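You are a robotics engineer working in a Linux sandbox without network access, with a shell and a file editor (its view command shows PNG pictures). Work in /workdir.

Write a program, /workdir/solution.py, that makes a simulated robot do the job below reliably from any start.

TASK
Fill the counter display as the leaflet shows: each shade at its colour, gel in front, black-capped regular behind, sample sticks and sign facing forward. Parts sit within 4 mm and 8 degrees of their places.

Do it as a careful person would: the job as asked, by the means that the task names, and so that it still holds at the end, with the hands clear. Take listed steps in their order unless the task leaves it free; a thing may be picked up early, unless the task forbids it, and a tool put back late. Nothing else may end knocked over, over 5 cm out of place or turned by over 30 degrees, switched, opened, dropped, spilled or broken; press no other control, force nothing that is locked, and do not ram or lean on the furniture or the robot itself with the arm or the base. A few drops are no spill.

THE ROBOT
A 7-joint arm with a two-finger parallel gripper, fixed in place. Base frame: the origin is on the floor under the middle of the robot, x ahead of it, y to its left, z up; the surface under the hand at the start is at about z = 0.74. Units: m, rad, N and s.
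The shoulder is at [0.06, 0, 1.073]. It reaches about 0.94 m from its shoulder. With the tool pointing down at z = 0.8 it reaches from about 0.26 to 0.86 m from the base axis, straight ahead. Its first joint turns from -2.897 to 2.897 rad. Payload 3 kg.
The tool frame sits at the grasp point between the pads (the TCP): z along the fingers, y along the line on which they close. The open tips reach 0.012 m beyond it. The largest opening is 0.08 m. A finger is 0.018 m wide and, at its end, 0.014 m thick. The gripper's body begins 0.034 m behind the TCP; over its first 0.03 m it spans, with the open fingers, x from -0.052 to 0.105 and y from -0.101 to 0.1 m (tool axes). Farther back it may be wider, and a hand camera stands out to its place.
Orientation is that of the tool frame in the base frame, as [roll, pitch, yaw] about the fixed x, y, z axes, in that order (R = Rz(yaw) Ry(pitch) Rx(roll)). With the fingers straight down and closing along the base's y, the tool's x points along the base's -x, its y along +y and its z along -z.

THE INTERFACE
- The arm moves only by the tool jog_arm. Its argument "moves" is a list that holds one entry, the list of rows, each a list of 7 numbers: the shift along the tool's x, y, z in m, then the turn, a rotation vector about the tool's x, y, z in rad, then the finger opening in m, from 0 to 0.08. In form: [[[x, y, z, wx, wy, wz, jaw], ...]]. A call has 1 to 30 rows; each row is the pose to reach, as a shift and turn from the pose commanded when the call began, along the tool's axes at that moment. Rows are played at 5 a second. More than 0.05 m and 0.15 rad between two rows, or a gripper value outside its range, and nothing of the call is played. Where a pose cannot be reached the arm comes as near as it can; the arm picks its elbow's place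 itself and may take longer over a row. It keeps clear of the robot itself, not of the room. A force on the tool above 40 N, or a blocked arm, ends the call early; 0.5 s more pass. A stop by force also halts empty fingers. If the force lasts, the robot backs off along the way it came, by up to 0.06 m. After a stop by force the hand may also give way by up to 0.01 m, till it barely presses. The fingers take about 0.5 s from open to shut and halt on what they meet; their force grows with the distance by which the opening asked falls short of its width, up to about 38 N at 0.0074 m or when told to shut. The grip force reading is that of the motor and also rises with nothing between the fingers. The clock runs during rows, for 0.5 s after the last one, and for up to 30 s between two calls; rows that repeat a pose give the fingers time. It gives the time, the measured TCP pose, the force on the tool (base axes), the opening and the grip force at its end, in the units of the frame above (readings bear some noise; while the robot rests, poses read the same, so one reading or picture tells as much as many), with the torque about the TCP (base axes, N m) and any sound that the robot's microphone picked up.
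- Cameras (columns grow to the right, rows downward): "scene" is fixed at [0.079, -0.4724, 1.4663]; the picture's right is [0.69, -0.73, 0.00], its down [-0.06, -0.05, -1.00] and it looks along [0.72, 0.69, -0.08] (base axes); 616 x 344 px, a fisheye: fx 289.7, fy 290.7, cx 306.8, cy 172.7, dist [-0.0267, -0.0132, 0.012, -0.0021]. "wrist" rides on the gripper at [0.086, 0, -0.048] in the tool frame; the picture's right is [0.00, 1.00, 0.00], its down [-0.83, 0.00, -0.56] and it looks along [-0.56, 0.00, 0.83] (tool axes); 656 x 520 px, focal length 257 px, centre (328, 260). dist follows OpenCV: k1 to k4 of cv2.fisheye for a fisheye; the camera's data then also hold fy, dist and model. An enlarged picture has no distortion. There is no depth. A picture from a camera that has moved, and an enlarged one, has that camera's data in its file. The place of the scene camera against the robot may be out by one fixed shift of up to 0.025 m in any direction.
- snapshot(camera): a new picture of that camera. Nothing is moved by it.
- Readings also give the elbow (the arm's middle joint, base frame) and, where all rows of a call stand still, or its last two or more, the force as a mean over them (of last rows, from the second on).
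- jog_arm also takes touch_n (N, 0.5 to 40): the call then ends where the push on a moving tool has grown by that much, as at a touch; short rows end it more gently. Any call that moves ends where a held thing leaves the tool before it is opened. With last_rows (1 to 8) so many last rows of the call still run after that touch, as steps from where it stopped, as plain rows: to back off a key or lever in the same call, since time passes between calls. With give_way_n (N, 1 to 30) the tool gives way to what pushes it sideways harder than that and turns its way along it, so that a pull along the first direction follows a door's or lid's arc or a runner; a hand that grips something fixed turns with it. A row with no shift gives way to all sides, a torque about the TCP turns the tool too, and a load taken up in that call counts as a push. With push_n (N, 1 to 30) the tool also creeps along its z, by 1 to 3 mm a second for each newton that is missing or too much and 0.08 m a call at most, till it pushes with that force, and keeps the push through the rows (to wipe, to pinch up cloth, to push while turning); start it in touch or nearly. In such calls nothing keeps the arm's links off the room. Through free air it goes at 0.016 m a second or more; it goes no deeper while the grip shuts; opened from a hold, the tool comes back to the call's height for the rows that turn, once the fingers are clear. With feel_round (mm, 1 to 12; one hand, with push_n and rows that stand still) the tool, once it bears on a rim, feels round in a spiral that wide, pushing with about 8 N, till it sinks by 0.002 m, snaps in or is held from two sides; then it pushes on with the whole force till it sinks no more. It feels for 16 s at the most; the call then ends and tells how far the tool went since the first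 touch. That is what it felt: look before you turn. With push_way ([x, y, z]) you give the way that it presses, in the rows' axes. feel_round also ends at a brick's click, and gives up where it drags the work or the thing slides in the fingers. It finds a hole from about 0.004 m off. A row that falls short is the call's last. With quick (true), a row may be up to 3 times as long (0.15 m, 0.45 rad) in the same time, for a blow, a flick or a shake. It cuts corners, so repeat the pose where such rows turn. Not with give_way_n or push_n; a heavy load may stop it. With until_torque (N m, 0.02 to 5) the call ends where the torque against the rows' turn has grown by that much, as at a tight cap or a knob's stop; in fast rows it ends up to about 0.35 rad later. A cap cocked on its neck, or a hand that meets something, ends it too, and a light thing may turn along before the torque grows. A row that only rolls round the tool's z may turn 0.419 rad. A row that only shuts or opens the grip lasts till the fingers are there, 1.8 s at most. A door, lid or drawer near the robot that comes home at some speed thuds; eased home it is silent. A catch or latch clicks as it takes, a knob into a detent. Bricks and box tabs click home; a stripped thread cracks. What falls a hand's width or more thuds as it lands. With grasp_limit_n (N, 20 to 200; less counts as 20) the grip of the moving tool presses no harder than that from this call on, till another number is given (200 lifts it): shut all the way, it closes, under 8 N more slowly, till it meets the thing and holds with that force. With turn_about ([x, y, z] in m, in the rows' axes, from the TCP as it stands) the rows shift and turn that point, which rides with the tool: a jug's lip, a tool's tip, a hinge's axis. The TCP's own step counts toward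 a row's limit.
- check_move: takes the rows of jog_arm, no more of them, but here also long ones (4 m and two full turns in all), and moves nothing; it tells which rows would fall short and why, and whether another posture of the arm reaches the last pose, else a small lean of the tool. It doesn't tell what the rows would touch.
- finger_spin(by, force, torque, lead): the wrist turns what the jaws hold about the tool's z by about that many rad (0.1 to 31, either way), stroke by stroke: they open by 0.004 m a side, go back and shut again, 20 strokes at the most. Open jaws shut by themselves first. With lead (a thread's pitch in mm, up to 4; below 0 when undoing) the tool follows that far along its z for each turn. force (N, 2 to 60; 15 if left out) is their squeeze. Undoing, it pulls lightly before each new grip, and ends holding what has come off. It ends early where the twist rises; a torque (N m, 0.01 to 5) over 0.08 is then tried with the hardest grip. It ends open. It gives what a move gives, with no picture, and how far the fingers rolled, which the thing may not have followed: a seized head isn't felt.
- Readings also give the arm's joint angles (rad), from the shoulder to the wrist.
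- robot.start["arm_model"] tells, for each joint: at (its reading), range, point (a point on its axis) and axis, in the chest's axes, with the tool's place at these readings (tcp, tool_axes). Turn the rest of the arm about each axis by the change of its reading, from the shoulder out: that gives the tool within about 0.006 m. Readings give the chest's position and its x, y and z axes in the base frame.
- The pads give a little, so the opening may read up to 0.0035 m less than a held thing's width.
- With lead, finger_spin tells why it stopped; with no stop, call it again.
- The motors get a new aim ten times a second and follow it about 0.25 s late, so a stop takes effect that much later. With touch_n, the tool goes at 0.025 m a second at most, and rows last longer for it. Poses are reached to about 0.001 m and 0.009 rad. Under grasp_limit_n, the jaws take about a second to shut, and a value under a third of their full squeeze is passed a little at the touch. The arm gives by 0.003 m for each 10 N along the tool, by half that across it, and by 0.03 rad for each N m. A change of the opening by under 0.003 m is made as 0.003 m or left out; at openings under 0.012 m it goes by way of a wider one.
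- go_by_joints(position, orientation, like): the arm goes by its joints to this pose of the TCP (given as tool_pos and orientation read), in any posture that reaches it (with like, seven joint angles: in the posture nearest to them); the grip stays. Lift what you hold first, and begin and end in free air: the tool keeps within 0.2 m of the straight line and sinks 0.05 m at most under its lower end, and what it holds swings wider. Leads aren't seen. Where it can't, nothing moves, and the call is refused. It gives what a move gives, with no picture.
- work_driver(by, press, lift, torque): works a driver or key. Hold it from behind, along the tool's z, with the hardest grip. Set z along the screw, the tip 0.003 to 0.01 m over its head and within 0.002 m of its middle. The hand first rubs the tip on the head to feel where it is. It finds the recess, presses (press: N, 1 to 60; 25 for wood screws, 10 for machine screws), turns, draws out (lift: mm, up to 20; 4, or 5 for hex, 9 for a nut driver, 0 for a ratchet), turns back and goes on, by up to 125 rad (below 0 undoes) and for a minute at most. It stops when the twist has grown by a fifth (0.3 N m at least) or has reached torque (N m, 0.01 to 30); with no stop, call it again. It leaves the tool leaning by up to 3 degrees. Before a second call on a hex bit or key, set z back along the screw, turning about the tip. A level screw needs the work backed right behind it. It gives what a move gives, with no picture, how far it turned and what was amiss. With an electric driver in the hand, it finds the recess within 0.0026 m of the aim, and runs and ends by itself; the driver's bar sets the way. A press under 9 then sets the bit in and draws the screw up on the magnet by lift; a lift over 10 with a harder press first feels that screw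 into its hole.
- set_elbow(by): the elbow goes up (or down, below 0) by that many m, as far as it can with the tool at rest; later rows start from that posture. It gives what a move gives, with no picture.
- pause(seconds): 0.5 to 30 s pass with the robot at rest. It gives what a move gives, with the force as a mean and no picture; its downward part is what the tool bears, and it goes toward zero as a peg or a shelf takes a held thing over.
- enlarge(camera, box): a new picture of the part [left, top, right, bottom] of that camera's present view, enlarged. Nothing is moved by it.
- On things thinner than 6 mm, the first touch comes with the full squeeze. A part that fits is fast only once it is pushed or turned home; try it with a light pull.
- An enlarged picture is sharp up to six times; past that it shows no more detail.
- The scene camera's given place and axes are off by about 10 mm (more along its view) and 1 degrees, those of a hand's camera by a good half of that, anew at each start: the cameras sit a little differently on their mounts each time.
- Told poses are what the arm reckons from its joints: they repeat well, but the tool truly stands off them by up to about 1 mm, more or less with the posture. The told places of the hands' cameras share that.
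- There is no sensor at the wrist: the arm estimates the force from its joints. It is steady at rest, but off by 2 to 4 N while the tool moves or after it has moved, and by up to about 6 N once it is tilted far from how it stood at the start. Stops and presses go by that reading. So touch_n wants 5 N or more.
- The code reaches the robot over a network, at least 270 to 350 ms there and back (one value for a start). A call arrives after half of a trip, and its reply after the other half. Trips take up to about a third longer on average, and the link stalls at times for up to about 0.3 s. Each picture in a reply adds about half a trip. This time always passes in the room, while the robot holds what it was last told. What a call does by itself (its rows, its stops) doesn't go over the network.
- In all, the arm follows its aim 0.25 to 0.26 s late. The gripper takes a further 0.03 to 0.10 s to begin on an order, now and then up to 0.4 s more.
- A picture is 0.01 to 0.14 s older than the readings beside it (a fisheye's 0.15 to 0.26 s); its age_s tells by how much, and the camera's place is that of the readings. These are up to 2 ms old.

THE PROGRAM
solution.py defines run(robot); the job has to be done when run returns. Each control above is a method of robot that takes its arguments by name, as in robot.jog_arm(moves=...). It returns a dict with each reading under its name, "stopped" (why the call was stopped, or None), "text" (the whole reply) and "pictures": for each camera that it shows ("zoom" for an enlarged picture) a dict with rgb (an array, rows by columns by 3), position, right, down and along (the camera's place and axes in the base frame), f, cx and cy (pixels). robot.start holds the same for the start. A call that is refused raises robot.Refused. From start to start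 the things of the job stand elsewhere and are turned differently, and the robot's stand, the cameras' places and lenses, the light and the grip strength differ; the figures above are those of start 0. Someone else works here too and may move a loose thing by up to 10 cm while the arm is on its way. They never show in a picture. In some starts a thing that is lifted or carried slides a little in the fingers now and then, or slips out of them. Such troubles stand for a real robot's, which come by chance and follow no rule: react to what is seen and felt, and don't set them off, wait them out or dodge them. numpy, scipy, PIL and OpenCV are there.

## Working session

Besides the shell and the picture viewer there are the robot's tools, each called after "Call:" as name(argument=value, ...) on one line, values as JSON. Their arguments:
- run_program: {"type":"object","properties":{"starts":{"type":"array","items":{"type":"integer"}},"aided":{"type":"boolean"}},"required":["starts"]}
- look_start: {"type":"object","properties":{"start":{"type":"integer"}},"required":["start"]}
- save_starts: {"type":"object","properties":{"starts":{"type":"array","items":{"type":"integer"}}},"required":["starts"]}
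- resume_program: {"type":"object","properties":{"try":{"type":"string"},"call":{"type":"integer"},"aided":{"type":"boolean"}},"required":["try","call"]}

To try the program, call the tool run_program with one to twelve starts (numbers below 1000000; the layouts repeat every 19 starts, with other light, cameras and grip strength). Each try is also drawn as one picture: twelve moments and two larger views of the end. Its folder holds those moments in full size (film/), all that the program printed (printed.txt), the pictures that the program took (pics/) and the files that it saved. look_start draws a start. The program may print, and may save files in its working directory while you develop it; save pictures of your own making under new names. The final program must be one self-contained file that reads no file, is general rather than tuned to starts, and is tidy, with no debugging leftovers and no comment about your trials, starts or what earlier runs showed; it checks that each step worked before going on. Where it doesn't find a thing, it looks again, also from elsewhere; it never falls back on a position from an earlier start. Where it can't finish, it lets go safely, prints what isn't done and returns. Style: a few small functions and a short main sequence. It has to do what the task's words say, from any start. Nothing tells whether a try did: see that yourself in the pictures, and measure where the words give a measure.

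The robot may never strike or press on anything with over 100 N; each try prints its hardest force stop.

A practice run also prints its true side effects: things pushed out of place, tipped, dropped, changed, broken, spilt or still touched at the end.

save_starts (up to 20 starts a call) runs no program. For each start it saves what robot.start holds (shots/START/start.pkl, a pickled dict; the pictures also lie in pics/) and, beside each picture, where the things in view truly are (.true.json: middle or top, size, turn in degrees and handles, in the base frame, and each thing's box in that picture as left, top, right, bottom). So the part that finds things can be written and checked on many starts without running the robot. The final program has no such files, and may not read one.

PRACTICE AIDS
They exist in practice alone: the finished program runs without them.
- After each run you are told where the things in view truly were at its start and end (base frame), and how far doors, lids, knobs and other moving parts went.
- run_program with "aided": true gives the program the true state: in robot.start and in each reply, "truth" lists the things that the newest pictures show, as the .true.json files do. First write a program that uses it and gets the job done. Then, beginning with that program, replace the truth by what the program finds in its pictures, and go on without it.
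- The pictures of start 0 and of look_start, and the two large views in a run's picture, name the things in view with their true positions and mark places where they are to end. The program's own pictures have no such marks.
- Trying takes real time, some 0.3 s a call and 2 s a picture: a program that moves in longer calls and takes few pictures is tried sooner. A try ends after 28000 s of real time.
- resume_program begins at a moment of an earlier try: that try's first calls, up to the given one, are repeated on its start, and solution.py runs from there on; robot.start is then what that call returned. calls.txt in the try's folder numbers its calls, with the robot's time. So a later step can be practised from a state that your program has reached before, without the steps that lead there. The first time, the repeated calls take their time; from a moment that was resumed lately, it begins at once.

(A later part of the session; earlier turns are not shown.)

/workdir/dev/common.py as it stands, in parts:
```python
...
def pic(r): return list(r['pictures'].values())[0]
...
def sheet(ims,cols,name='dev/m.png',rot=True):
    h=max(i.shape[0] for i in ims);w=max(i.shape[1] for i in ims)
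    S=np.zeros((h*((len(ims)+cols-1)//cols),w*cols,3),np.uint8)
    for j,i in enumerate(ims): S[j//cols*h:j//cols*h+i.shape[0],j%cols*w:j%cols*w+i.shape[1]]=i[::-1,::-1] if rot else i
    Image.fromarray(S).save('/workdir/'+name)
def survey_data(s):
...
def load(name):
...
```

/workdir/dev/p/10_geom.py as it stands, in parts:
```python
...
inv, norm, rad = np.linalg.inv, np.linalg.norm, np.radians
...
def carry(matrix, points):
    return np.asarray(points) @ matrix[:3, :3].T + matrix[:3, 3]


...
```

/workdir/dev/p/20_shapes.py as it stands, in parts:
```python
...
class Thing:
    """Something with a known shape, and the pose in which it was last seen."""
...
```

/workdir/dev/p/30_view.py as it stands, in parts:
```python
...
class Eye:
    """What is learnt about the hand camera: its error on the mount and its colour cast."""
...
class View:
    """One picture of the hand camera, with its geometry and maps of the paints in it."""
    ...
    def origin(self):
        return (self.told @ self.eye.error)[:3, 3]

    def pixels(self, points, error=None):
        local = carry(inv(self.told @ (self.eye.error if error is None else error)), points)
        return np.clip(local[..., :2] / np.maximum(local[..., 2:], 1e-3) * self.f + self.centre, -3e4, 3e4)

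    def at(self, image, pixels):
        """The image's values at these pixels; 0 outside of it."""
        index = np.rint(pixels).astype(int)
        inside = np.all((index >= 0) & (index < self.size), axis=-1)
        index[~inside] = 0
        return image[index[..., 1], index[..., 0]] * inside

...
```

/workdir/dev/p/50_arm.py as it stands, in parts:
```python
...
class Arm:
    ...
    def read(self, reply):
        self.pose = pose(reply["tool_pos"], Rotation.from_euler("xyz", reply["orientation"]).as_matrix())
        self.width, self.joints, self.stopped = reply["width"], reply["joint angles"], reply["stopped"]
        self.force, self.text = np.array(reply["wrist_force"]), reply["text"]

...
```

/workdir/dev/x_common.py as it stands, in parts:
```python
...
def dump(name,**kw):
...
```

```bash
cd /workdir; ls; ls dev dev/p; cat dev/build.sh; wc -l dev/p/*
```

```text
dev
pics
runs
shots
solution.py
start0
dev:
build.sh
cols.py
common.py
geo.py
hand.py
lib0.py
m.png
m2.png
m3.png
mont.py
ortho.py
p
sheet.py
sheet_s0.png
sheet_s12.png
sheet_w0.png
sheet_w12.png
sheet_w18.png
sheet_w6.png
t1.py
t2.py
t3.py
t4.py
truths.py
x1.py
x11.npy
x_common.py

dev/p:
10_geom.py
20_shapes.py
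30_view.py
40_find.py
50_arm.py
#!/bin/bash
# build.sh [extra files appended after the parts]
cd /workdir; cat dev/p/*.py "$@" > solution.py; python3 -c "import ast;ast.parse(open('solution.py').read())"
   60 dev/p/10_geom.py
   70 dev/p/20_shapes.py
  167 dev/p/30_view.py
   53 dev/p/40_find.py
   70 dev/p/50_arm.py
  420 total
```

```bash
cd /workdir; cat dev/p/10_geom.py dev/p/20_shapes.py dev/p/30_view.py
```

```text
"""Fills the stepped counter display in the leaflet's order: sign, sticks, regular, gel.

Poses are 4 x 4 matrices in the base frame.  The display's frame has x along its rows (pink to
purple), y toward its back and its origin on the counter.  A part's frame has z along the part,
from its foot up; sticks and sign face along their -y.
"""
import itertools
from collections import namedtuple

import cv2
import numpy as np
from scipy.ndimage import gaussian_filter1d, map_coordinates
from scipy.spatial.transform import Rotation

inv, norm, rad = np.linalg.inv, np.linalg.norm, np.radians
MM = 0.001
UP = np.array([0.0, 0.0, 1.0])


# ---------------------------------------------------------------- poses

def pose(position=(0, 0, 0), axes=np.eye(3)):
    matrix = np.eye(4)
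    matrix[:3, :3], matrix[:3, 3] = axes, position
    return matrix


def shift(x=0.0, y=0.0, z=0.0):
    return pose((x, y, z))


def turn(x=0.0, y=0.0, z=0.0):
    return pose(axes=Rotation.from_rotvec([x, y, z]).as_matrix())


def from_vector(v):
    return shift(*v[:3]) @ turn(*v[3:])


def to_vector(matrix):
    return np.r_[matrix[:3, 3], Rotation.from_matrix(matrix[:3, :3]).as_rotvec()]


def carry(matrix, points):
    return np.asarray(points) @ matrix[:3, :3].T + matrix[:3, 3]


def unit(v):
    return v / (norm(v, axis=-1, keepdims=True) + 1e-12)


def along(position, z, x):
    """The frame at a position with this z axis, and its x axis as near to x as can be."""
    y = unit(np.cross(z, x))
    return pose(position, np.column_stack([np.cross(y, z), y, z]))


def lean_of(matrix):
    return np.arccos(np.clip(matrix[2, 2], -1, 1))


# ---------------------------------------------------------------- the kit, as convex pieces (mm)

Piece = namedtuple("Piece", "paint points")

# Hue and its tolerance in degrees, and the least saturation.
SHADES = {"pink": (334, 20, 0.25), "orange": (16, 13, 0.42), "yellow": (64, 18, 0.28),
          "green": (118, 22, 0.25), "blue": (219, 27, 0.30), "purple": (279, 24, 0.22)}
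PAINTS = dict(SHADES, leaf=(140, 30, 0.2), cloth=(175, 18, 0.3))
COLUMN = {shade: (i - 2.5) * 44 for i, shade in enumerate(SHADES)}
# For each kind of part: y of its row, height of the rim and depth of the hole.
ROWS = {"sign": (67.5, 60, 20), "stick": (32.5, 60, 15), "regular": (-7.5, 48, 16), "gel": (-55.5, 30, 16)}
COUNTER_Z, BOARD = 0.74, 8 * MM


def box(paint, x, y, z):
    return Piece(paint, np.array(list(itertools.product(x, y, z))) * MM)


def lathe(paint, profile, x=0, y=0):
    a = np.arange(40) * np.pi / 20
    rings = [np.column_stack([x + r * np.cos(a), y + r * np.sin(a), 0 * a + z]) for z, r in profile]
    return Piece(paint, np.vstack(rings) * MM)


def nail_tip(paint, foot):
    a = np.linspace(0, np.pi, 9)
    profile = [(0.2, 1.9), (1.6, 3.3), (4.2, 4.8), (8.4, 5.85), (14, 6.1), (24, 6.1)]
    rings = [np.column_stack([r * np.cos(a), -0.55 * r * np.sin(a), 0 * a + foot + z]) for z, r in profile]
    return Piece(paint, np.vstack(rings) * MM)


def shape_of(kind, shade):
    body = [(0, 15), (0.6, 15.7), (2, 16.45), (30, 16.4), (33, 14.8), (37, 10.7), (40.5, 7.2)]
    if kind == "regular":
        return [lathe(shade, body), lathe("dark", [(41, 9.45), (82.5, 8.85), (83.6, 8.3), (84, 7)]),
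                lathe(shade, [(84.1, 4)])]
    if kind == "gel":
        return [lathe("white", body), lathe("white", [(41, 9.5), (51.7, 9.45)]), lathe(shade, [(51.7, 9.5), (75, 9.15)]),
                lathe("white", [(75, 9.1), (76.3, 8.7), (77, 7.6)]), lathe(shade, [(77.2, 7.5)])]
    if kind == "stick":
        return [box("white", (-6.05, 6.05), (-1, 1), (0, 45.7)), nail_tip(shade, 46), nail_tip(shade, 76)]
    return [box("leaf", (-120, 120), (-1.5,), (0, 140))]


def display_shape():
    pieces = [box("dark", (-120.6, 120.6), (65.6, 69.4), (60,))]
    for shade, x in COLUMN.items():
        pieces += [lathe(shade, [(ROWS[row][1] + 0.3, 21.15)], x, ROWS[row][0]) for row in ("gel", "regular")]
        pieces += [box(shade, (x - 14, x + 14), (y - 4, y + 4), (60.3,)) for y in (23.5, 41.5)]
    return pieces


def finger_shape(width):
    half = width / 2 / MM
    return [Piece(None, np.vstack([box(None, x, (s * (half + inner), s * (half + outer)), (z,)).points
                                   for x, inner, outer, z in sections]))
            for s in (-1, 1)
            for sections in ([((-9, 9), -0.5, 15, 12), ((-9, 9), -0.5, 15, -8)],
                             [((-9, 9), 5, 15, -4), ((-11, 11), 13, 27, -26), ((-11, 11), 13, 27, -40)])]


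class Thing:
    """Something with a known shape, and the pose in which it was last seen."""

    def __init__(self, kind, shade=None):
        self.kind, self.shade, self.pose = kind, shade, None
        self.pieces = display_shape() if kind == "display" else shape_of(kind, shade)
        self.name = f"{shade} {kind}" if shade else kind


# ---------------------------------------------------------------- pictures

class Eye:
    """What is learnt about the hand camera: its error on the mount and its colour cast."""

    def __init__(self, tool, picture):
        self.on_tool = inv(tool) @ told_pose(picture)
        self.error, self.gain = np.eye(4), np.ones(3, np.float32)


def told_pose(picture):
    axes = np.column_stack([picture["right"], picture["down"], picture["along"]])
    return pose(picture["position"], Rotation.from_matrix(axes).as_matrix())


class View:
    """One picture of the hand camera, with its geometry and maps of the paints in it."""

    def __init__(self, eye, picture, width):
        self.eye, self.raw, self.told = eye, picture["rgb"], told_pose(picture)
        self.f, self.centre = picture["f"], np.array([picture["cx"], picture["cy"]]) - 0.5
        self.tool, self.fingers = self.told @ inv(eye.on_tool), finger_shape(width)
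        self.size = np.array(self.raw.shape[1::-1])
        self.develop()

    def develop(self):
        self.rgb = cv2.GaussianBlur(self.raw * self.eye.gain / 255, (0, 0), 0.7)
        self.hsv, self.maps = cv2.cvtColor(self.rgb, cv2.COLOR_RGB2HSV), {}
        self.free = np.ones(self.raw.shape[:2], np.uint8)
        for piece in self.fingers + [box(None, (-22, 22), (-100, 100), (-33, -45))]:
            outline = cv2.convexHull(self.pixels(carry(self.tool, piece.points)).astype(np.int32))
            cv2.fillConvexPoly(self.free, outline, 0)
            cv2.polylines(self.free, [outline], True, 0, int(self.f / 50))

    def origin(self):
        return (self.told @ self.eye.error)[:3, 3]

    def pixels(self, points, error=None):
        local = carry(inv(self.told @ (self.eye.error if error is None else error)), points)
        return np.clip(local[..., :2] / np.maximum(local[..., 2:], 1e-3) * self.f + self.centre, -3e4, 3e4)

    def at(self, image, pixels):
        """The image's values at these pixels; 0 outside of it."""
        index = np.rint(pixels).astype(int)
        inside = np.all((index >= 0) & (index < self.size), axis=-1)
        index[~inside] = 0
        return image[index[..., 1], index[..., 0]] * inside

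    def paint(self, name):
        """How much each pixel looks like this paint, from 0 to 1."""
        if name not in self.maps:
            hue, saturation, value = cv2.split(self.hsv)
            if name == "dark":
                self.maps[name] = ramp(value, 0.42, 0.24) * ramp(saturation * value, 0.16, 0.10)
            elif name == "white":
                self.maps[name] = ramp(saturation, 0.30, 0.16) * ramp(value, 0.22, 0.34)
            else:
                middle, tolerance, least = PAINTS[name]
                off = np.abs((hue - middle + 180) % 360 - 180)
                self.maps[name] = (ramp(off, tolerance + 3, tolerance - 3) * ramp(saturation, least, least + 0.15)
                                   * ramp(saturation * value, 0.03, 0.10))
        return self.maps[name]


def ramp(x, zero, one):
    return np.clip((x - zero) / (one - zero), 0, 1)


# ---------------------------------------------------------------- fitting outlines to pictures

def outline_points(view, thing, place, others, floor):
    """Visible points on the outlines of a thing's pieces: paint, point on the thing, pixel normal."""
    drawn = [(piece, where, owner) for owner, where in [(thing, place)] + [(t, t.pose) for t in others]
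             for piece in owner.pieces]
    origin = view.origin()
    drawn.sort(key=lambda d: -norm(carry(d[1], d[0].points.mean(0)) - origin) - {"display": 2, "sign": 1}.get(d[2].kind, 0))
    order, hulls = np.zeros(view.free.shape, np.int16), []
    for k, (piece, where, _) in enumerate(drawn, 1):
        pixels = view.pixels(carry(where, piece.points))
        corners = cv2.convexHull(pixels.astype(np.float32), returnPoints=False)[:, 0]
        cv2.fillConvexPoly(order, np.rint(pixels[corners] * 4).astype(np.int32), k, shift=2)
        hulls.append((piece.points[corners], pixels[corners]))
    paints = np.array([None] + [piece.paint for piece, _, _ in drawn])
    for k, ((piece, _, owner), (points, pixels)) in enumerate(zip(drawn, hulls), 1):
        if owner is not thing:
            continue
        sides, steps = np.roll(pixels, -1, 0) - pixels, np.roll(points, -1, 0) - points
        run = np.r_[0, np.cumsum(norm(steps, axis=1))]
        stations = np.arange(0.5 * MM, run[-1], max(1.2 * MM, run[-1] / 150, 3 * norm(place[:3, 3] - origin) / view.f))
        side = np.searchsorted(run, stations) - 1
        samples = points[side] + steps[side] * ((stations - run[side]) / np.diff(run)[side])[:, None]
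        normals = unit(sides[side][:, ::-1] * [1, -1])
        world = carry(place, samples)
        spots = view.pixels(world)
        inner, outer = view.at(order, spots - 1.5 * normals), view.at(order, spots + 2 * normals)
        seen = (inner == k) & (outer <= k) & (paints[outer] != piece.paint) & (world[:, 2] > floor)
        seen &= (view.at(view.free, spots + 4 * normals) > 0) & (view.at(view.free, spots - 4 * normals) > 0)
        if seen.any():
            yield piece.paint, samples[seen], normals[seen]


def find_edges(view, paint, spots, normals, reach):
    """Along each normal, the offset in pixels at which the paint ends, and how clear that edge is."""
    steps = np.arange(-np.ceil(reach) - 3, np.ceil(reach) + 3.1, 0.5)
    line = np.moveaxis(spots[:, None] + normals[:, None] * steps[:, None], -1, 0)[::-1]
    rgb = np.stack([map_coordinates(view.rgb[..., c], line, order=1, mode="nearest") for c in range(3)], -1)
    painted = map_coordinates(view.paint(paint), line, order=1, mode="nearest")
    slope = norm(gaussian_filter1d(rgb, 1.2, axis=1, order=1), axis=2) * 2
    middle, before, after = slope[:, 5:-5], painted[:, :-10], painted[:, 10:]
    peak = (middle >= slope[:, 4:-6]) & (middle >= slope[:, 6:-4])
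    clear = middle * peak * before * (1 - after * (0.6 if paint in ("white", "dark") else 0.95))
    best = np.argmax(np.sqrt(clear) * np.exp(-0.7 * (steps[5:-5] / reach) ** 2), axis=1)
    row = np.arange(len(spots))
    left, top, right = (slope[row, best + 5 + d] for d in (-1, 0, 1))
    fine = np.clip(0.25 * (left - right) / np.minimum(left - 2 * top + right, -1e-9), -0.25, 0.25)
    return steps[best + 5] + fine, ramp(clear[row, best], 0.004, 0.03)


def fit(views, thing, start, doubt, others=(), pivot=None, reaches=(5, 3, 2, 1, 1), floor=0.0, calibrate=False):
    """Moves a thing's model onto its edges in the views.

    doubt tells how far (mm, degrees) it may be from start along and about the pivot's axes.
    Gives its pose and the share of its outline that has an edge under it.  With calibrate, the
    camera's error on its mount is solved for too.
    """
    pivot, eye = start if pivot is None else pivot, views[0].eye
    sigma = np.r_[np.array(doubt[:3]) * MM, rad(doubt[3:])]
    x, behind = np.zeros(6), inv(pivot) @ start
    if calibrate:
        x, sigma = np.r_[x, to_vector(eye.error)], np.r_[sigma, [6 * MM] * 3, [0.012] * 3]

    def place(x):
        return pivot @ from_vector(x[:6]) @ behind

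    def misses(x):
        where, error = place(x), from_vector(x[6:]) if calibrate else None
        return np.concatenate([np.sum((view.pixels(carry(where, points), error) - edges) * normals, 1)
                               for view, points, normals, edges in found])

    for reach in reaches:
        found, trust, grain = [], [], []
        for view in views:
            scale = view.f * MM / norm(carry(place(x), thing.pieces[0].points.mean(0)) - view.origin())
            rows = []
            for paint, points, normals in outline_points(view, thing, place(x), others, floor):
                spots = view.pixels(carry(place(x), points))
                offsets, clear = find_edges(view, paint, spots, normals, max(reach * scale, 2))
                rows.append((points, normals, spots + normals * offsets[:, None]))
                trust.append(clear)
                grain.append(np.full(len(clear), 0.4 + 0.2 * reach * scale))
            if rows:
                found.append((view, *map(np.vstack, zip(*rows))))
        if not found:
            return start, 0.0
        trust, grain = np.concatenate(trust), np.concatenate(grain)
        miss, origin = misses(x), x.copy()
        slopes = np.column_stack([(misses(x + 1e-5 * e) - miss) / 1e-5 for e in np.eye(len(x))])
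        for k in range(8):
            left = (miss + slopes @ (x - origin)) / grain
            weight = trust / (1 + (left / max(1, 3 - k)) ** 2) ** 2 / (3 * grain) ** 2
            stiffness = slopes.T @ (slopes * weight[:, None]) + np.diag(sigma ** -2.0)
            x = x - np.linalg.solve(stiffness, slopes.T @ (weight * left * grain) + x / sigma ** 2)
        if calibrate:
            eye.error = from_vector(x[6:])
    return place(x), np.sum((trust > 0.25) * (np.abs(left) < 1.7)) / (len(trust) + 5)
```

```bash
cd /workdir; cat dev/p/40_find.py dev/p/50_arm.py dev/x_common.py dev/common.py dev/x1.py dev/mont.py
```

```text
# ---------------------------------------------------------------- searching pictures

def ring_centres(view):
    """Likely places of the coloured rings in a view, taken to lie halfway up the display."""
    steps = np.arange(-0.6, 0.6, 2 * MM)
    grid = np.stack(np.meshgrid(steps, steps, [0]), -1)[:, :, 0] + [*view.origin()[:2], COUNTER_Z + 0.039]
    spots = view.pixels(grid)
    radius = 2 * np.hypot(*np.mgrid[-13:14, -13:14])
    ring, hole = np.abs(radius - 19.4) < 2.5, (radius < 14) | (np.abs(radius - 25) < 1)
    found = []
    for shade in SHADES:
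        flat = view.at(view.paint(shade) * view.free, spots)
        match = cv2.filter2D(flat, -1, ring / ring.sum() - 2.0 * hole / hole.sum())
        peaks = (match > 0.15) & (match == cv2.dilate(match, np.ones((15, 15))))
        found += [(shade, centre) for centre in grid[peaks][np.argsort(-match[peaks])[:3]]]
    return found


def display_likeness(view, place):
    """How many of the display's rings and bars show their colour if it stands in this place."""
    total = 0.0
    for piece in display_shape()[1:]:
        middle = piece.points.mean(0)
        points = middle + (piece.points - middle) * (0.92 if len(piece.points) > 4 else 0.5)
        spots = view.pixels(carry(place, points))
        total += np.mean(view.at(view.paint(piece.paint), spots) * view.at(view.free, spots))
    return total


def spot_display(view, display):
    """The display's rough pose in a view, or None."""
    guesses, origin = [], view.origin()
    for (a, p), (b, q) in itertools.combinations(ring_centres(view), 2):
        apart = (COLUMN[b] - COLUMN[a]) * MM
        if apart and abs(norm(q - p) - apart) < 0.004 + 0.06 * apart:
            for y, z, _ in (ROWS["gel"], ROWS["regular"]):
                centre = origin + (p - origin) * (COUNTER_Z + z * MM - origin[2]) / (p[2] - origin[2])
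                guesses.append(along(centre, UP, q - p) @ shift(-COLUMN[a] * MM, -y * MM, -z * MM))
    guesses.sort(key=lambda guess: -display_likeness(view, guess))
    fits = [fit([view], display, guess, (8, 8, 4, 0.3, 0.3, 3))[0] for guess in guesses[:3]]
    best = max(fits, key=lambda place: display_likeness(view, place), default=None)
    return best if best is not None and display_likeness(view, best) > 4 else None


def colour_cast(views, display):
    """The gains that make the display's top white."""
    points = carry(display.pose, [(x * MM, y * MM, 0.06) for x in range(-150, 151, 10) for y in (52, 58, 75)])
    rgb = np.vstack([np.column_stack([view.at(view.raw[..., c] * view.free, view.pixels(points)) for c in range(3)])
                     for view in views]).astype(np.float32)
    rgb = rgb[(rgb.min(1) > 60) & (rgb.max(1) < 245)]
    return np.median(rgb.mean(1, keepdims=True) / rgb, axis=0) if len(rgb) > 10 else np.ones(3, np.float32)


# ---------------------------------------------------------------- the arm

def hand_at(frame, position, heading=0.0, tilt=0.0):
    """A tool pose in a frame.  Heading 0 looks along the frame's y; tilt swings the fingers that way."""
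    return frame @ shift(*position) @ turn(z=heading) @ turn(x=tilt) @ along((0, 0, 0), -UP, (0, -1, 0))


def between(start, end, step=0.04, angle=0.13):
    """Evenly spaced poses on the straight way from start to end, without start."""
    v = to_vector(inv(start) @ end)
    count = int(max(norm(v[:3]) / step, norm(v[3:]) / angle)) + 1
    return [start @ from_vector(v * k / count) for k in range(1, count + 1)]


class Arm:
    """The robot's controls, in poses of the base frame."""

    def __init__(self, robot):
        self.robot, self.jaw = robot, 0.08
        self.read(robot.start)
        self.eye = Eye(self.pose, robot.start["pictures"]["wrist"])

    def read(self, reply):
        self.pose = pose(reply["tool_pos"], Rotation.from_euler("xyz", reply["orientation"]).as_matrix())
        self.width, self.joints, self.stopped = reply["width"], reply["joint angles"], reply["stopped"]
        self.force, self.text = np.array(reply["wrist_force"]), reply["text"]

    def rows(self, poses):
        return [[[*map(float, to_vector(inv(self.pose) @ p)), float(self.jaw)] for p in poses]]

    def play(self, poses, **options):
        """Runs through the poses; tells whether the arm got to the end."""
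        for k in range(0, len(poses), 28):
            part = poses[k:k + 28]
            self.read(self.robot.jog_arm(moves=self.rows(part), **options))
            if self.stopped:
                return False
        return True

    def move(self, *targets, step=0.04, **options):
        corners = [self.pose, *targets]
        return self.play([p for a, b in zip(corners, targets) for p in between(a, b, step)] + [targets[-1]], **options)

    def settle(self, target, tolerance=0.15 * MM):
        """Goes to a near pose and trims what the servo leaves over."""
        for _ in range(4):
            off = to_vector(inv(self.pose) @ target)
            if norm(off[:3]) + 0.06 * norm(off[3:]) < tolerance or not self.move(target):
                break

    def grip(self, jaw, **options):
        self.jaw = float(np.clip(jaw, 0, 0.08))
        self.play([self.pose], **options)

    def look(self, points=None, margin=0.012):
        """A new view: the whole picture, or enlarged round these points."""
        if points is None:
            return View(self.eye, self.robot.snapshot(camera="wrist")["pictures"]["wrist"], self.width)
        lens = self.robot.start["pictures"]["wrist"]
        size = np.array(lens["rgb"].shape[1::-1])
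        local = carry(inv(self.pose @ self.eye.on_tool @ self.eye.error), points)
        depth = np.maximum(local[:, 2:], 0.02)
        spots, room = local[:, :2] / depth * lens["f"] + [lens["cx"], lens["cy"]], margin / depth * lens["f"]
        low, high = np.maximum((spots - room).min(0), 0), np.minimum((spots + room).max(0), size)
        half = np.clip(np.max((high - low) / size), 1 / 6, 0.9) * size / 2
        middle = np.clip((low + high) / 2, half, size - half)
        window = [int(round(v)) for v in (*(middle - half), *(middle + half))]
        return View(self.eye, self.robot.enlarge(camera="wrist", box=window)["pictures"]["zoom"], self.width)


import pickle
np.set_printoptions(precision=2,suppress=True,linewidth=200)
def mmdeg(T): v=to_vector(T); return np.r_[v[:3]*1000,np.degrees(v[3:])]
def allpts(t,T=None): return carry(t.pose if T is None else T,np.vstack([p.points for p in t.pieces]))
def x_calibrate(arm):
    D=Thing('display'); t=[t for t in arm.robot.start['truth'] if 'display' in t['name']][0]
    D.pose=pose([*t['centre'][:2],0.74])@turn(z=rad(t['yaw']))
    arm.move(pose([*arm.pose[:2,3],1.02],arm.pose[:3,:3]))
    V=[]
    for p,h,tl in [((0,-0.02,0.24),0,0),((0.03,0,0.21),1.4,0),((-0.03,0,0.21),-1.4,0),((0,-0.04,0.19),0,0.55)]:
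        arm.move(hand_at(D.pose,p,h,tl)); V.append(arm.look(allpts(D)))
    arm.eye.gain=colour_cast(V,D)
    for v in V: v.develop()
    D.pose,q=fit(V,D,D.pose,(10,10,6,0.3,0.3,2),reaches=(8,6,4,3,2,1,1),calibrate=True)
    print('display',mmdeg(D.pose),q,mmdeg(arm.eye.error))
    return D
def dump(name,**kw):
    def pk(v):
        if isinstance(v,View): return dict(view=True,rgb=v.raw,told=v.told,f=v.f,centre=v.centre,width=2*abs(v.fingers[0].points[0,1])+0.001)
        if isinstance(v,Eye): return dict(eye=True,**v.__dict__)
        if isinstance(v,(list,tuple)): return [pk(x) for x in v]
        if isinstance(v,dict): return {k:pk(x) for k,x in v.items()}
        return v
    pickle.dump(pk(kw),open(name,'wb'))
import glob,pickle,sys,time,json
exec(''.join(open(f).read() for f in sorted(glob.glob('/workdir/dev/p/*.py'))))
from PIL import Image
np.set_printoptions(precision=2,suppress=True,linewidth=200)
def toolpose(r): return pose(r['tool_pos'],Rotation.from_euler('xyz',r['orientation']).as_matrix())
def pic(r): return list(r['pictures'].values())[0]
def mmdeg(T): v=to_vector(T); return np.r_[v[:3]*1000,np.degrees(v[3:])]
def overlay(view,things,crop=None,scale=1,floor=0,others=()):
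    im=cv2.resize(view.raw,None,fx=scale,fy=scale,interpolation=cv2.INTER_CUBIC); allp=[]
    for t in things:
        for paint,P,N in outline_points(view,t,t.pose,[o for o in list(things)+list(others) if o is not t],floor):
            U=(view.pixels(carry(t.pose,P))+.5)*scale-.5; allp.append(U)
            for u in U: cv2.circle(im,tuple(np.rint(u*16).astype(int)),12,(255,0,0) if paint not in('pink','orange') else (0,255,255),-1,cv2.LINE_AA,4)
    if crop and allp:
        U=np.vstack(allp); c=(U.min(0)+U.max(0))/2
        im=cv2.getRectSubPix(im,crop,tuple(map(float,np.rint(c))))
    return im
def sheet(ims,cols,name='dev/m.png',rot=True):
    h=max(i.shape[0] for i in ims);w=max(i.shape[1] for i in ims)
    S=np.zeros((h*((len(ims)+cols-1)//cols),w*cols,3),np.uint8)
    for j,i in enumerate(ims): S[j//cols*h:j//cols*h+i.shape[0],j%cols*w:j%cols*w+i.shape[1]]=i[::-1,::-1] if rot else i
    Image.fromarray(S).save('/workdir/'+name)
def survey_data(s):
    d=pickle.load(open(f'/workdir/runs/006_start{s}/out.pkl','rb'))
    eye=Eye(toolpose(d['start']),d['start']['pictures']['wrist'])
    cal=[View(eye,pic(r),0.08) for n,r in d['out'] if n=='cal']
    D=Thing('display'); D.pose=spot_display(cal[0],D)
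    eye.gain=colour_cast(cal,D)
    for v in cal: v.develop()
    D.pose,q=fit(cal,D,D.pose,(10,10,6,0.3,0.3,2),reaches=(6,4,3,2,1,1),calibrate=True)
    truth={t['name']:t for n,r in [(0,d['start'])]+d['out'] for t in r['truth']}
    return d,eye,D,q,truth
def load(name):
    d=pickle.load(open('/workdir/'+name,'rb')); eye=Eye.__new__(Eye); eye.__dict__.update(d['eye'])
    def up(v):
        if isinstance(v,dict) and v.get('view'):
            T=v['told']; return View(eye,dict(rgb=v['rgb'],position=T[:3,3],right=T[:3,0],down=T[:3,1],along=T[:3,2],f=v['f'],cx=v['centre'][0]+.5,cy=v['centre'][1]+.5),v['width'])
        if isinstance(v,list): return [up(x) for x in v]
        if isinstance(v,dict): return {k:up(x) for k,x in v.items()}
        return v
    d=up(d); d['eye']=eye; return d
def run(robot):
    np.set_printoptions(precision=2,suppress=True,linewidth=200)
    arm=Arm(robot); F=pose((0.625,-0.09,0.74))@turn(z=-np.pi/2)
    T=hand_at(F,(0.066,0.03,0.2),0,0.5); arm.move(T); foot=carry(inv(T)@F,(0.066,0.03,0.11))
    C=T.copy()
    def step(d,n=1,hold=0,**kw):
        nonlocal C
        N=F@shift(*np.array(d)*MM)@inv(F)@C; v=to_vector(inv(C)@N); j0=np.array(arm.joints)
        arm.read(robot.jog_arm(moves=[[[*map(float,v*min(k/n,1)),0.08] for k in range(1,n+hold+1)]],**kw)); C=N
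        print(d,n,hold,'tcp',(inv(F)@(arm.pose-C))[:3,3]*1000,'foot',(inv(F)@(arm.pose-C)@np.r_[foot,1])[:3]*1000,np.rint((np.array(arm.joints)-j0)*1000),arm.force)
    step((0,0,0)); step((0,0,0),1,10)
    for i in range(8): step((0,0,-1))
    step((0,0,-5),10,touch_n=5);step((0,0,-5),10,touch_n=5)
    for i in range(6): step((0.25,0,0))
    for i in range(6): step((-0.25,0,0))
    for i in range(6): step((0,0.25,0))
    for i in range(6): step((0,-0.25,0))
    for i in range(5): step((0,0,6)); step((0.3,0,-4),2); step((0,0,-2),4)
    for i in range(5): step((0,0,6)); step((0,0.3,-4),2); step((0,0,-2),4)
import sys,numpy as np
from PIL import Image
# mont.py out cols [rot] files
out=sys.argv[1];cols=int(sys.argv[2]);fs=sys.argv[3:]
rot=False
if fs[0]=='rot': rot=True;fs=fs[1:]
ims=[np.array(Image.open(f).convert('RGB')) for f in fs]
if rot: ims=[i[::-1,::-1] for i in ims]
h=max(i.shape[0] for i in ims);w=max(i.shape[1] for i in ims)
S=np.zeros((h*((len(ims)+cols-1)//cols),w*cols,3),np.uint8)
for j,i in enumerate(ims): S[j//cols*h:j//cols*h+i.shape[0],j%cols*w:j%cols*w+i.shape[1]]=i
Image.fromarray(S).save(out)
```

View /workdir/start0/pics/000_wrist.png

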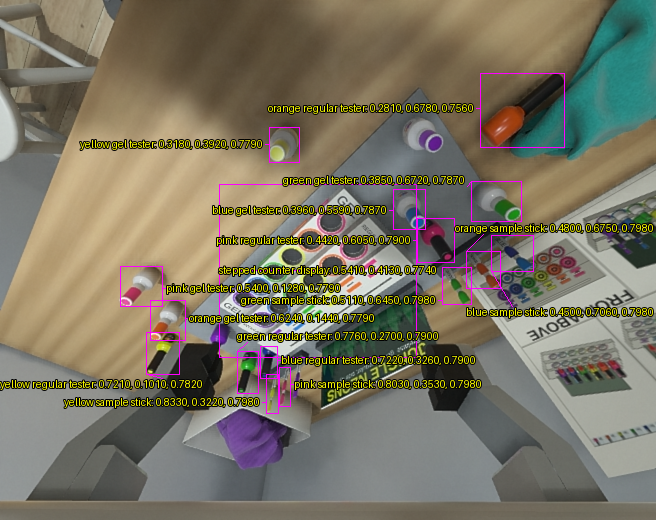

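View /workdir/start0/pics/000_scene.png

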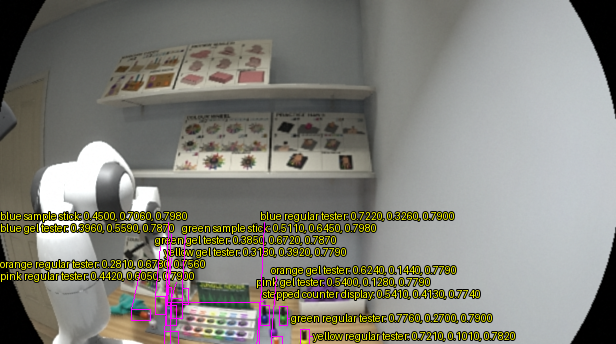

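```bash
cd /workdir; cat dev/truths.py; ls runs; ls runs/006_start0 shots/0 shots/0/pics; python3 -c "
import json
for t in json.load(open('shots/0/pics/000_wrist.true.json')): print(t)
" | cut -c1-400
```

```text
import pickle, numpy as np, json
names=set()
for s in range(19):
    T={}
    for c in('scene','wrist'):
        J=json.load(open(f'shots/{s}/pics/000_{c}.true.json'))
        for t in J['things']: T[t['name']]=t
    names|=set(T)
    D=T.get('stepped counter display')
    a=np.radians(D['yaw']);R=np.array([[np.cos(a),np.sin(a)],[-np.sin(a),np.cos(a)]])
    print(s,D['centre'],D['yaw'],len(T))
    out=[]
    for n,t in sorted(T.items()):
        if 'tester' in n:
            p=R@(np.array(t['centre'][:2])-D['centre'][:2])
            out.append(f"{n[:2]}{n.split()[1][0].upper()}({p[0]*1000:.0f},{p[1]*1000:.0f}{',T%d y%d'%(t['tilt'],(t['yaw']-D['yaw']+180)%360-180) if t['tilt']>3 else ''})")
        elif 'display' not in n and 'stick' not in n: print('   ',t)
    print('   ',' '.join(out))
print(sorted(names))
002_start1
003_start15
004_start5
005_start11
006_start0
006_start12
006_start13
006_start14
006_start17
006_start18
006_start2
006_start3
006_start6
006_start7
006_start8
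006_start9
007_start9
008_start9
runs/006_start0:
calls.txt
film
film.png
out.pkl
pics
printed.txt
solution.py

shots/0:
pics
start.pkl

shots/0/pics:
000_scene.json
000_scene.png
000_scene.true.json
000_wrist.json
000_wrist.png
000_wrist.true.json
time_s
things
```

```bash
cd /workdir; python3 dev/truths.py | cut -c1-420; python3 -c "
import json
J=json.load(open('shots/0/pics/000_wrist.true.json'))
for t in J['things'][:4]: print(t)
import pickle
s=pickle.load(open('shots/0/start.pkl','rb')); print(s.keys()); print(s['arm_model']); print(s['text'][:1500])
"; cat runs/008_start9/calls.txt | head -8
```

```text
0 [0.541, 0.413, 0.774] -45.0 16
    blG(-206,1) blR(190,66) grG(-293,73) grR(267,65) orG(249,-132) orR(-371,4,T90 y-88) piG(201,-202) piR(-206,66) yeG(-143,-173) yeR(348,-93)
1 [0.611, 0.343, 0.774] -45.0 16
    blG(-192,-66) blR(206,66) grG(-267,65) grR(287,71) orG(272,-49) orR(-267,0) piG(197,-120) piR(-204,66) puG(-267,-65) yeG(-165,-200) yeR(324,-173)
2 [0.541, 0.413, 0.774] -45.0 16
    blG(-206,1) blR(204,66) grG(-355,65,T82 y-86) grR(351,59) orG(352,7) orR(-269,-0) piG(211,-77) piR(-206,66) yeG(-158,-135) yeR(344,-88)
3 [0.541, 0.413, 0.774] -45.0 16
    blG(-206,1) blR(204,66) grG(-267,93) grR(267,65) orG(347,-81) orR(-363,17,T98 y54) piG(243,-148) piR(-206,66) yeG(-160,-174) yeR(326,-144)
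4 [0.624, -0.186, 0.774] -91.0 16
    blG(-195,5) blR(205,65) grG(-291,70) grR(357,75) orG(330,-178) orR(-281,3) piG(205,-0) piR(-205,66) yeG(-205,-64) yeR(350,14)
5 [0.625, -0.09, 0.774] -90.0 16
    blG(-205,0) blR(205,65) grG(-268,99) grR(268,65) orG(357,-142) orR(-286,27) piG(327,40) piR(-205,65) yeG(-205,-65) yeR(265,6)
6 [0.625, -0.14, 0.774] -90.0 16
    blG(-205,0) blR(205,65) grG(-367,109,T90 y89) grR(289,64) orG(290,4) orR(-147,-161) piG(246,-177) piR(-205,65) yeG(-205,-65) yeR(373,-71,T90 y-89)
7 [0.541, 0.413, 0.774] -45.0 16
    blG(-206,1) blR(204,66) grG(-269,65) grR(267,65) orG(342,-156,T92 y82) orR(-230,-64) piG(204,1) piR(-206,66) yeG(-168,-184) yeR(360,-83)
8 [0.541, 0.413, 0.774] -45.0 16
    blG(-153,-154) blR(247,71) grG(-269,65) grR(378,46,T97 y106) orG(352,-44) orR(-269,-0) piG(204,1) piR(-206,66) yeG(-202,-26) yeR(345,-116)
9 [0.625, -0.09, 0.774] -90.0 16
    blG(-205,0) blR(205,65) grG(-369,116,T90 y-92) grR(333,68) orG(268,-0) orR(-287,1) piG(206,-213) piR(-205,65) yeG(-205,-65) yeR(349,-117)
10 [0.541, 0.413, 0.774] -45.0 16
    blG(-206,1) blR(204,66) grG(-269,65) grR(289,76) orG(262,-197) orR(-207,-90) piG(199,-132) piR(-206,66) yeG(-168,-170) yeR(375,-6)
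11 [0.611, 0.343, 0.774] -45.0 16
    {'name': 'green header sign', 'centre': [0.719, 0.45, 0.818], 'size': [0.24, 0.003, 0.14], 'yaw': -45.0, 'tilt': 0, 'foot_top_z': [0.748, 0.888], 'box': [531, 299, 656, 415]}
    blG(-204,1) blR(206,66) grR(353,66) orG(269,0) orR(-267,0) piG(197,-49) piR(-204,66) puG(-267,-65) puR(188,-134) yeG(-141,-190) yeR(343,-103)
12 [0.378, -0.505, 0.774] -135.0 16
    blG(-217,-23) blR(205,65) grG(-295,81) grR(330,59) orG(316,-203) orR(-265,28) piG(206,1) piR(-204,66) yeG(-153,-176) yeR(264,-168,T90 y-179)
13 [0.625, -0.09, 0.774] -90.0 16
    blG(-199,-39) blR(205,65) grG(-282,102) grR(365,45,T90 y-88) orG(255,-194) orR(-262,-51) piG(190,-189) piR(-205,65) puG(-162,-182) yeG(-278,26) yeR(298,-7)
14 [0.24, 0.625, 0.774] 0.0 16
    blG(-161,-173,T92 y5) blR(205,65) grG(-283,67) grR(363,63,T90 y-89) orG(368,-64) orR(-268,0) piG(193,-93) piR(-205,65) yeG(-211,-96) yeR(317,-144)
15 [0.625, -0.14, 0.774] -90.0 16
    blG(-205,0) blR(205,65) grG(-268,65) grR(268,65) orG(345,13) orR(-268,0) piG(191,-212) piR(-205,65) yeG(-205,-65) yeR(297,-184)
16 [0.24, 0.624, 0.774] 0.0 16
    blG(-263,-85) blR(205,66) grG(-268,66) grR(268,66) orG(259,-92) orR(-292,-16) piG(220,-218) piR(-205,66) yeG(-193,-36) yeR(295,-216)
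17 [0.625, -0.09, 0.774] -90.0 16
    blG(-205,0) blR(205,65) grG(-356,90,T90 y-91) grR(268,65) orG(268,-0) orR(-281,-11) piG(205,-0) piR(-205,65) yeG(-170,-188) yeR(380,-6)
18 [0.541, 0.413, 0.774] -45.0 16
    blG(-206,1) blR(204,66) grG(-288,83) grR(377,59,T98 y49) orG(387,-100) orR(-248,-64) piG(187,-148) piR(-206,66) yeG(42,-183) yeR(279,-166,T90 y-180)
['blue gel tester', 'blue regular tester', 'blue sample stick', 'green gel tester', 'green header sign', 'green regular tester', 'green sample stick', 'orange gel tester', 'orange regular tester', 'orange sample stick', 'pink gel tester', 'pink regular tester', 'pink sample stick', 'purple gel tester', 'purple regular tester', 'purple sample stick', 'stepped counter display', 'yellow gel tester', 'yellow regular test
{'name': 'stepped counter display', 'centre': [0.541, 0.413, 0.774], 'size': [0.316, 0.159, 0.052], 'yaw': -45.0, 'tilt': 0, 'foot_top_z': [0.748, 0.8], 'box': [219, 184, 416, 357]}
{'name': 'pink gel tester', 'centre': [0.54, 0.128, 0.779], 'size': [0.033, 0.033, 0.077], 'yaw': 71.0, 'tilt': 0, 'foot_top_z': [0.74, 0.817], 'box': [120, 266, 162, 306]}
{'name': 'pink regular tester', 'centre': [0.442, 0.605, 0.79], 'size': [0.033, 0.033, 0.084], 'yaw': -45.0, 'tilt': 0, 'foot_top_z': [0.748, 0.832], 'box': [417, 218, 454, 262]}
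{'name': 'pink sample stick', 'centre': [0.803, 0.353, 0.798], 'size': [0.012, 0.004, 0.1], 'yaw': -45.0, 'tilt': 2, 'foot_top_z': [0.748, 0.848], 'box': [279, 367, 290, 406]}
dict_keys(['stopped', 'text', 'time_s', 'tool_pos', 'orientation', 'wrist_force', 'ft_torque', 'width', 'gripper_force', 'joint angles', 'elbow', 'chest position', 'chest axes', 'pictures', 'arm_model'])
{'at': [1.00705, -0.05533, 0.00157, 2.15932, 0.00035, 1.03812, 1.0088], 'range': [[-2.86234, 2.86234], [-1.72788, 1.72788], [-2.86234, 2.86234], [0.10472, 3.03687], [-2.86234, 2.86234], [-0.57596, 3.12414], [-3.64774, 2.07694]], 'point': [[0.06, 0.0, 0.0], [0.06, 0.0, 0.0], [0.0507, -0.0148, 0.3155], [0.0946, 0.0549, 0.3201], [0.2932, 0.3702, 0.196], [0.2932, 0.3702, 0.196], [0.3401, 0.4446, 0.0889]], 'axis': [[0.0, 0.0, 1.0], [-0.8453, 0.5343, 0.0], [-0.0296, -0.0468, 0.9985], [-0.8461, 0.533, -0.0001], [0.4591, 0.7287, -0.5082], [-0.846, 0.5331, 0.0002], [-0.0004, -0.0002, -1.0]], 'slides': [False, False, False, False, False, False, False], 'tcp': [0.34, 0.4446, -0.0111], 'tool_axes': [[-1.0, 0.0003, 0.0004], [0.0003, 1.0, -0.0002], [-0.0004, -0.0002, -1.0]]}
time_s: 0.0
tool_pos: [0.34, 0.4446, 1.0619]
orientation: [3.142, 0.0, 3.141]
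wrist_force: [0.0, 0.0, 0.0]
ft_torque: [0.0, 0.0, 0.0]
width: 0.08
gripper_force: 0.1
joint angles: [1.007, -0.056, 0.002, 2.159, 0.0, 1.038, 1.009]
elbow: [0.095, 0.0549, 1.3931]
chest position: [-0.0002, 0.0, 1.0729]
chest axes: [[1.0, 0.0, 0.0], [0.0, 1.0, 0.0], [0.0, 0.0, 1.0]]
1 2.9 s jog_arm
2 4.0 s jog_arm
3 7.0 s jog_arm
4 8.1 s jog_arm
5 9.2 s jog_arm
6 10.2 s jog_arm
7 11.3 s jog_arm
8 12.4 s jog_arm
```

```bash
cd /workdir; cat > dev/t5.py <<'E'
exec(open('/workdir/dev/common.py').read())
import os
C={}
for s in (0,2,3,6,7,8,9,12,13,14,17,18):
    d,eye,D,q,truth=survey_data(s)
    C[s]=dict(eye=eye.__dict__,D=D.pose,truth=truth,pics=[(n,pic(r)) for n,r in d['out']],start=d['start']['pictures']['wrist'])
pickle.dump(C,open('dev/sur.pkl','wb'))
E
python3 dev/t5.py; cat >> dev/common.py <<'E'
_S=None
def sur(s,names=('sur',)):
    global _S
    _S=_S or pickle.load(open('/workdir/dev/sur.pkl','rb')); c=_S[s]
    eye=Eye.__new__(Eye); eye.__dict__.update(c['eye']); D=Thing('display'); D.pose=c['D']
    return [View(eye,p,0.08) for n,p in c['pics'] if n in names],D,c['truth']
def ortho(V,F,z=0,xr=(-.6,.6),yr=(-.45,.4),step=.002):
    g=np.stack(np.meshgrid(np.arange(*xr,step),np.arange(*yr,step)[::-1],[z]),-1)[:,:,0]; W=carry(F,g)
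    best=np.full(g.shape[:2],9.);out=np.zeros(g.shape,np.uint8)
    for v in V:
        u=v.pixels(W); d=norm(W-v.origin(),axis=-1); ok=(v.at(v.free,u)>0)&(d<best); best[ok]=d[ok]
        for c in range(3): out[...,c][ok]=v.at(v.raw[...,c],u)[ok]
    for x in np.arange(-.6,.61,.1):
        for y in np.arange(-.4,.41,.1): cv2.circle(out,(int((x-xr[0])/step),int((yr[1]-y)/step)),2,(255,0,0),-1)
    return out
E
cat > dev/t6.py <<'E'
exec(open('/workdir/dev/common.py').read())
ims=[]
for s in (3,9,14,12):
    V,D,T=sur(s); ims.append(ortho(V,D.pose))
sheet(ims,2,rot=False)
E
python3 dev/t6.py
```

```text
(no output)
```

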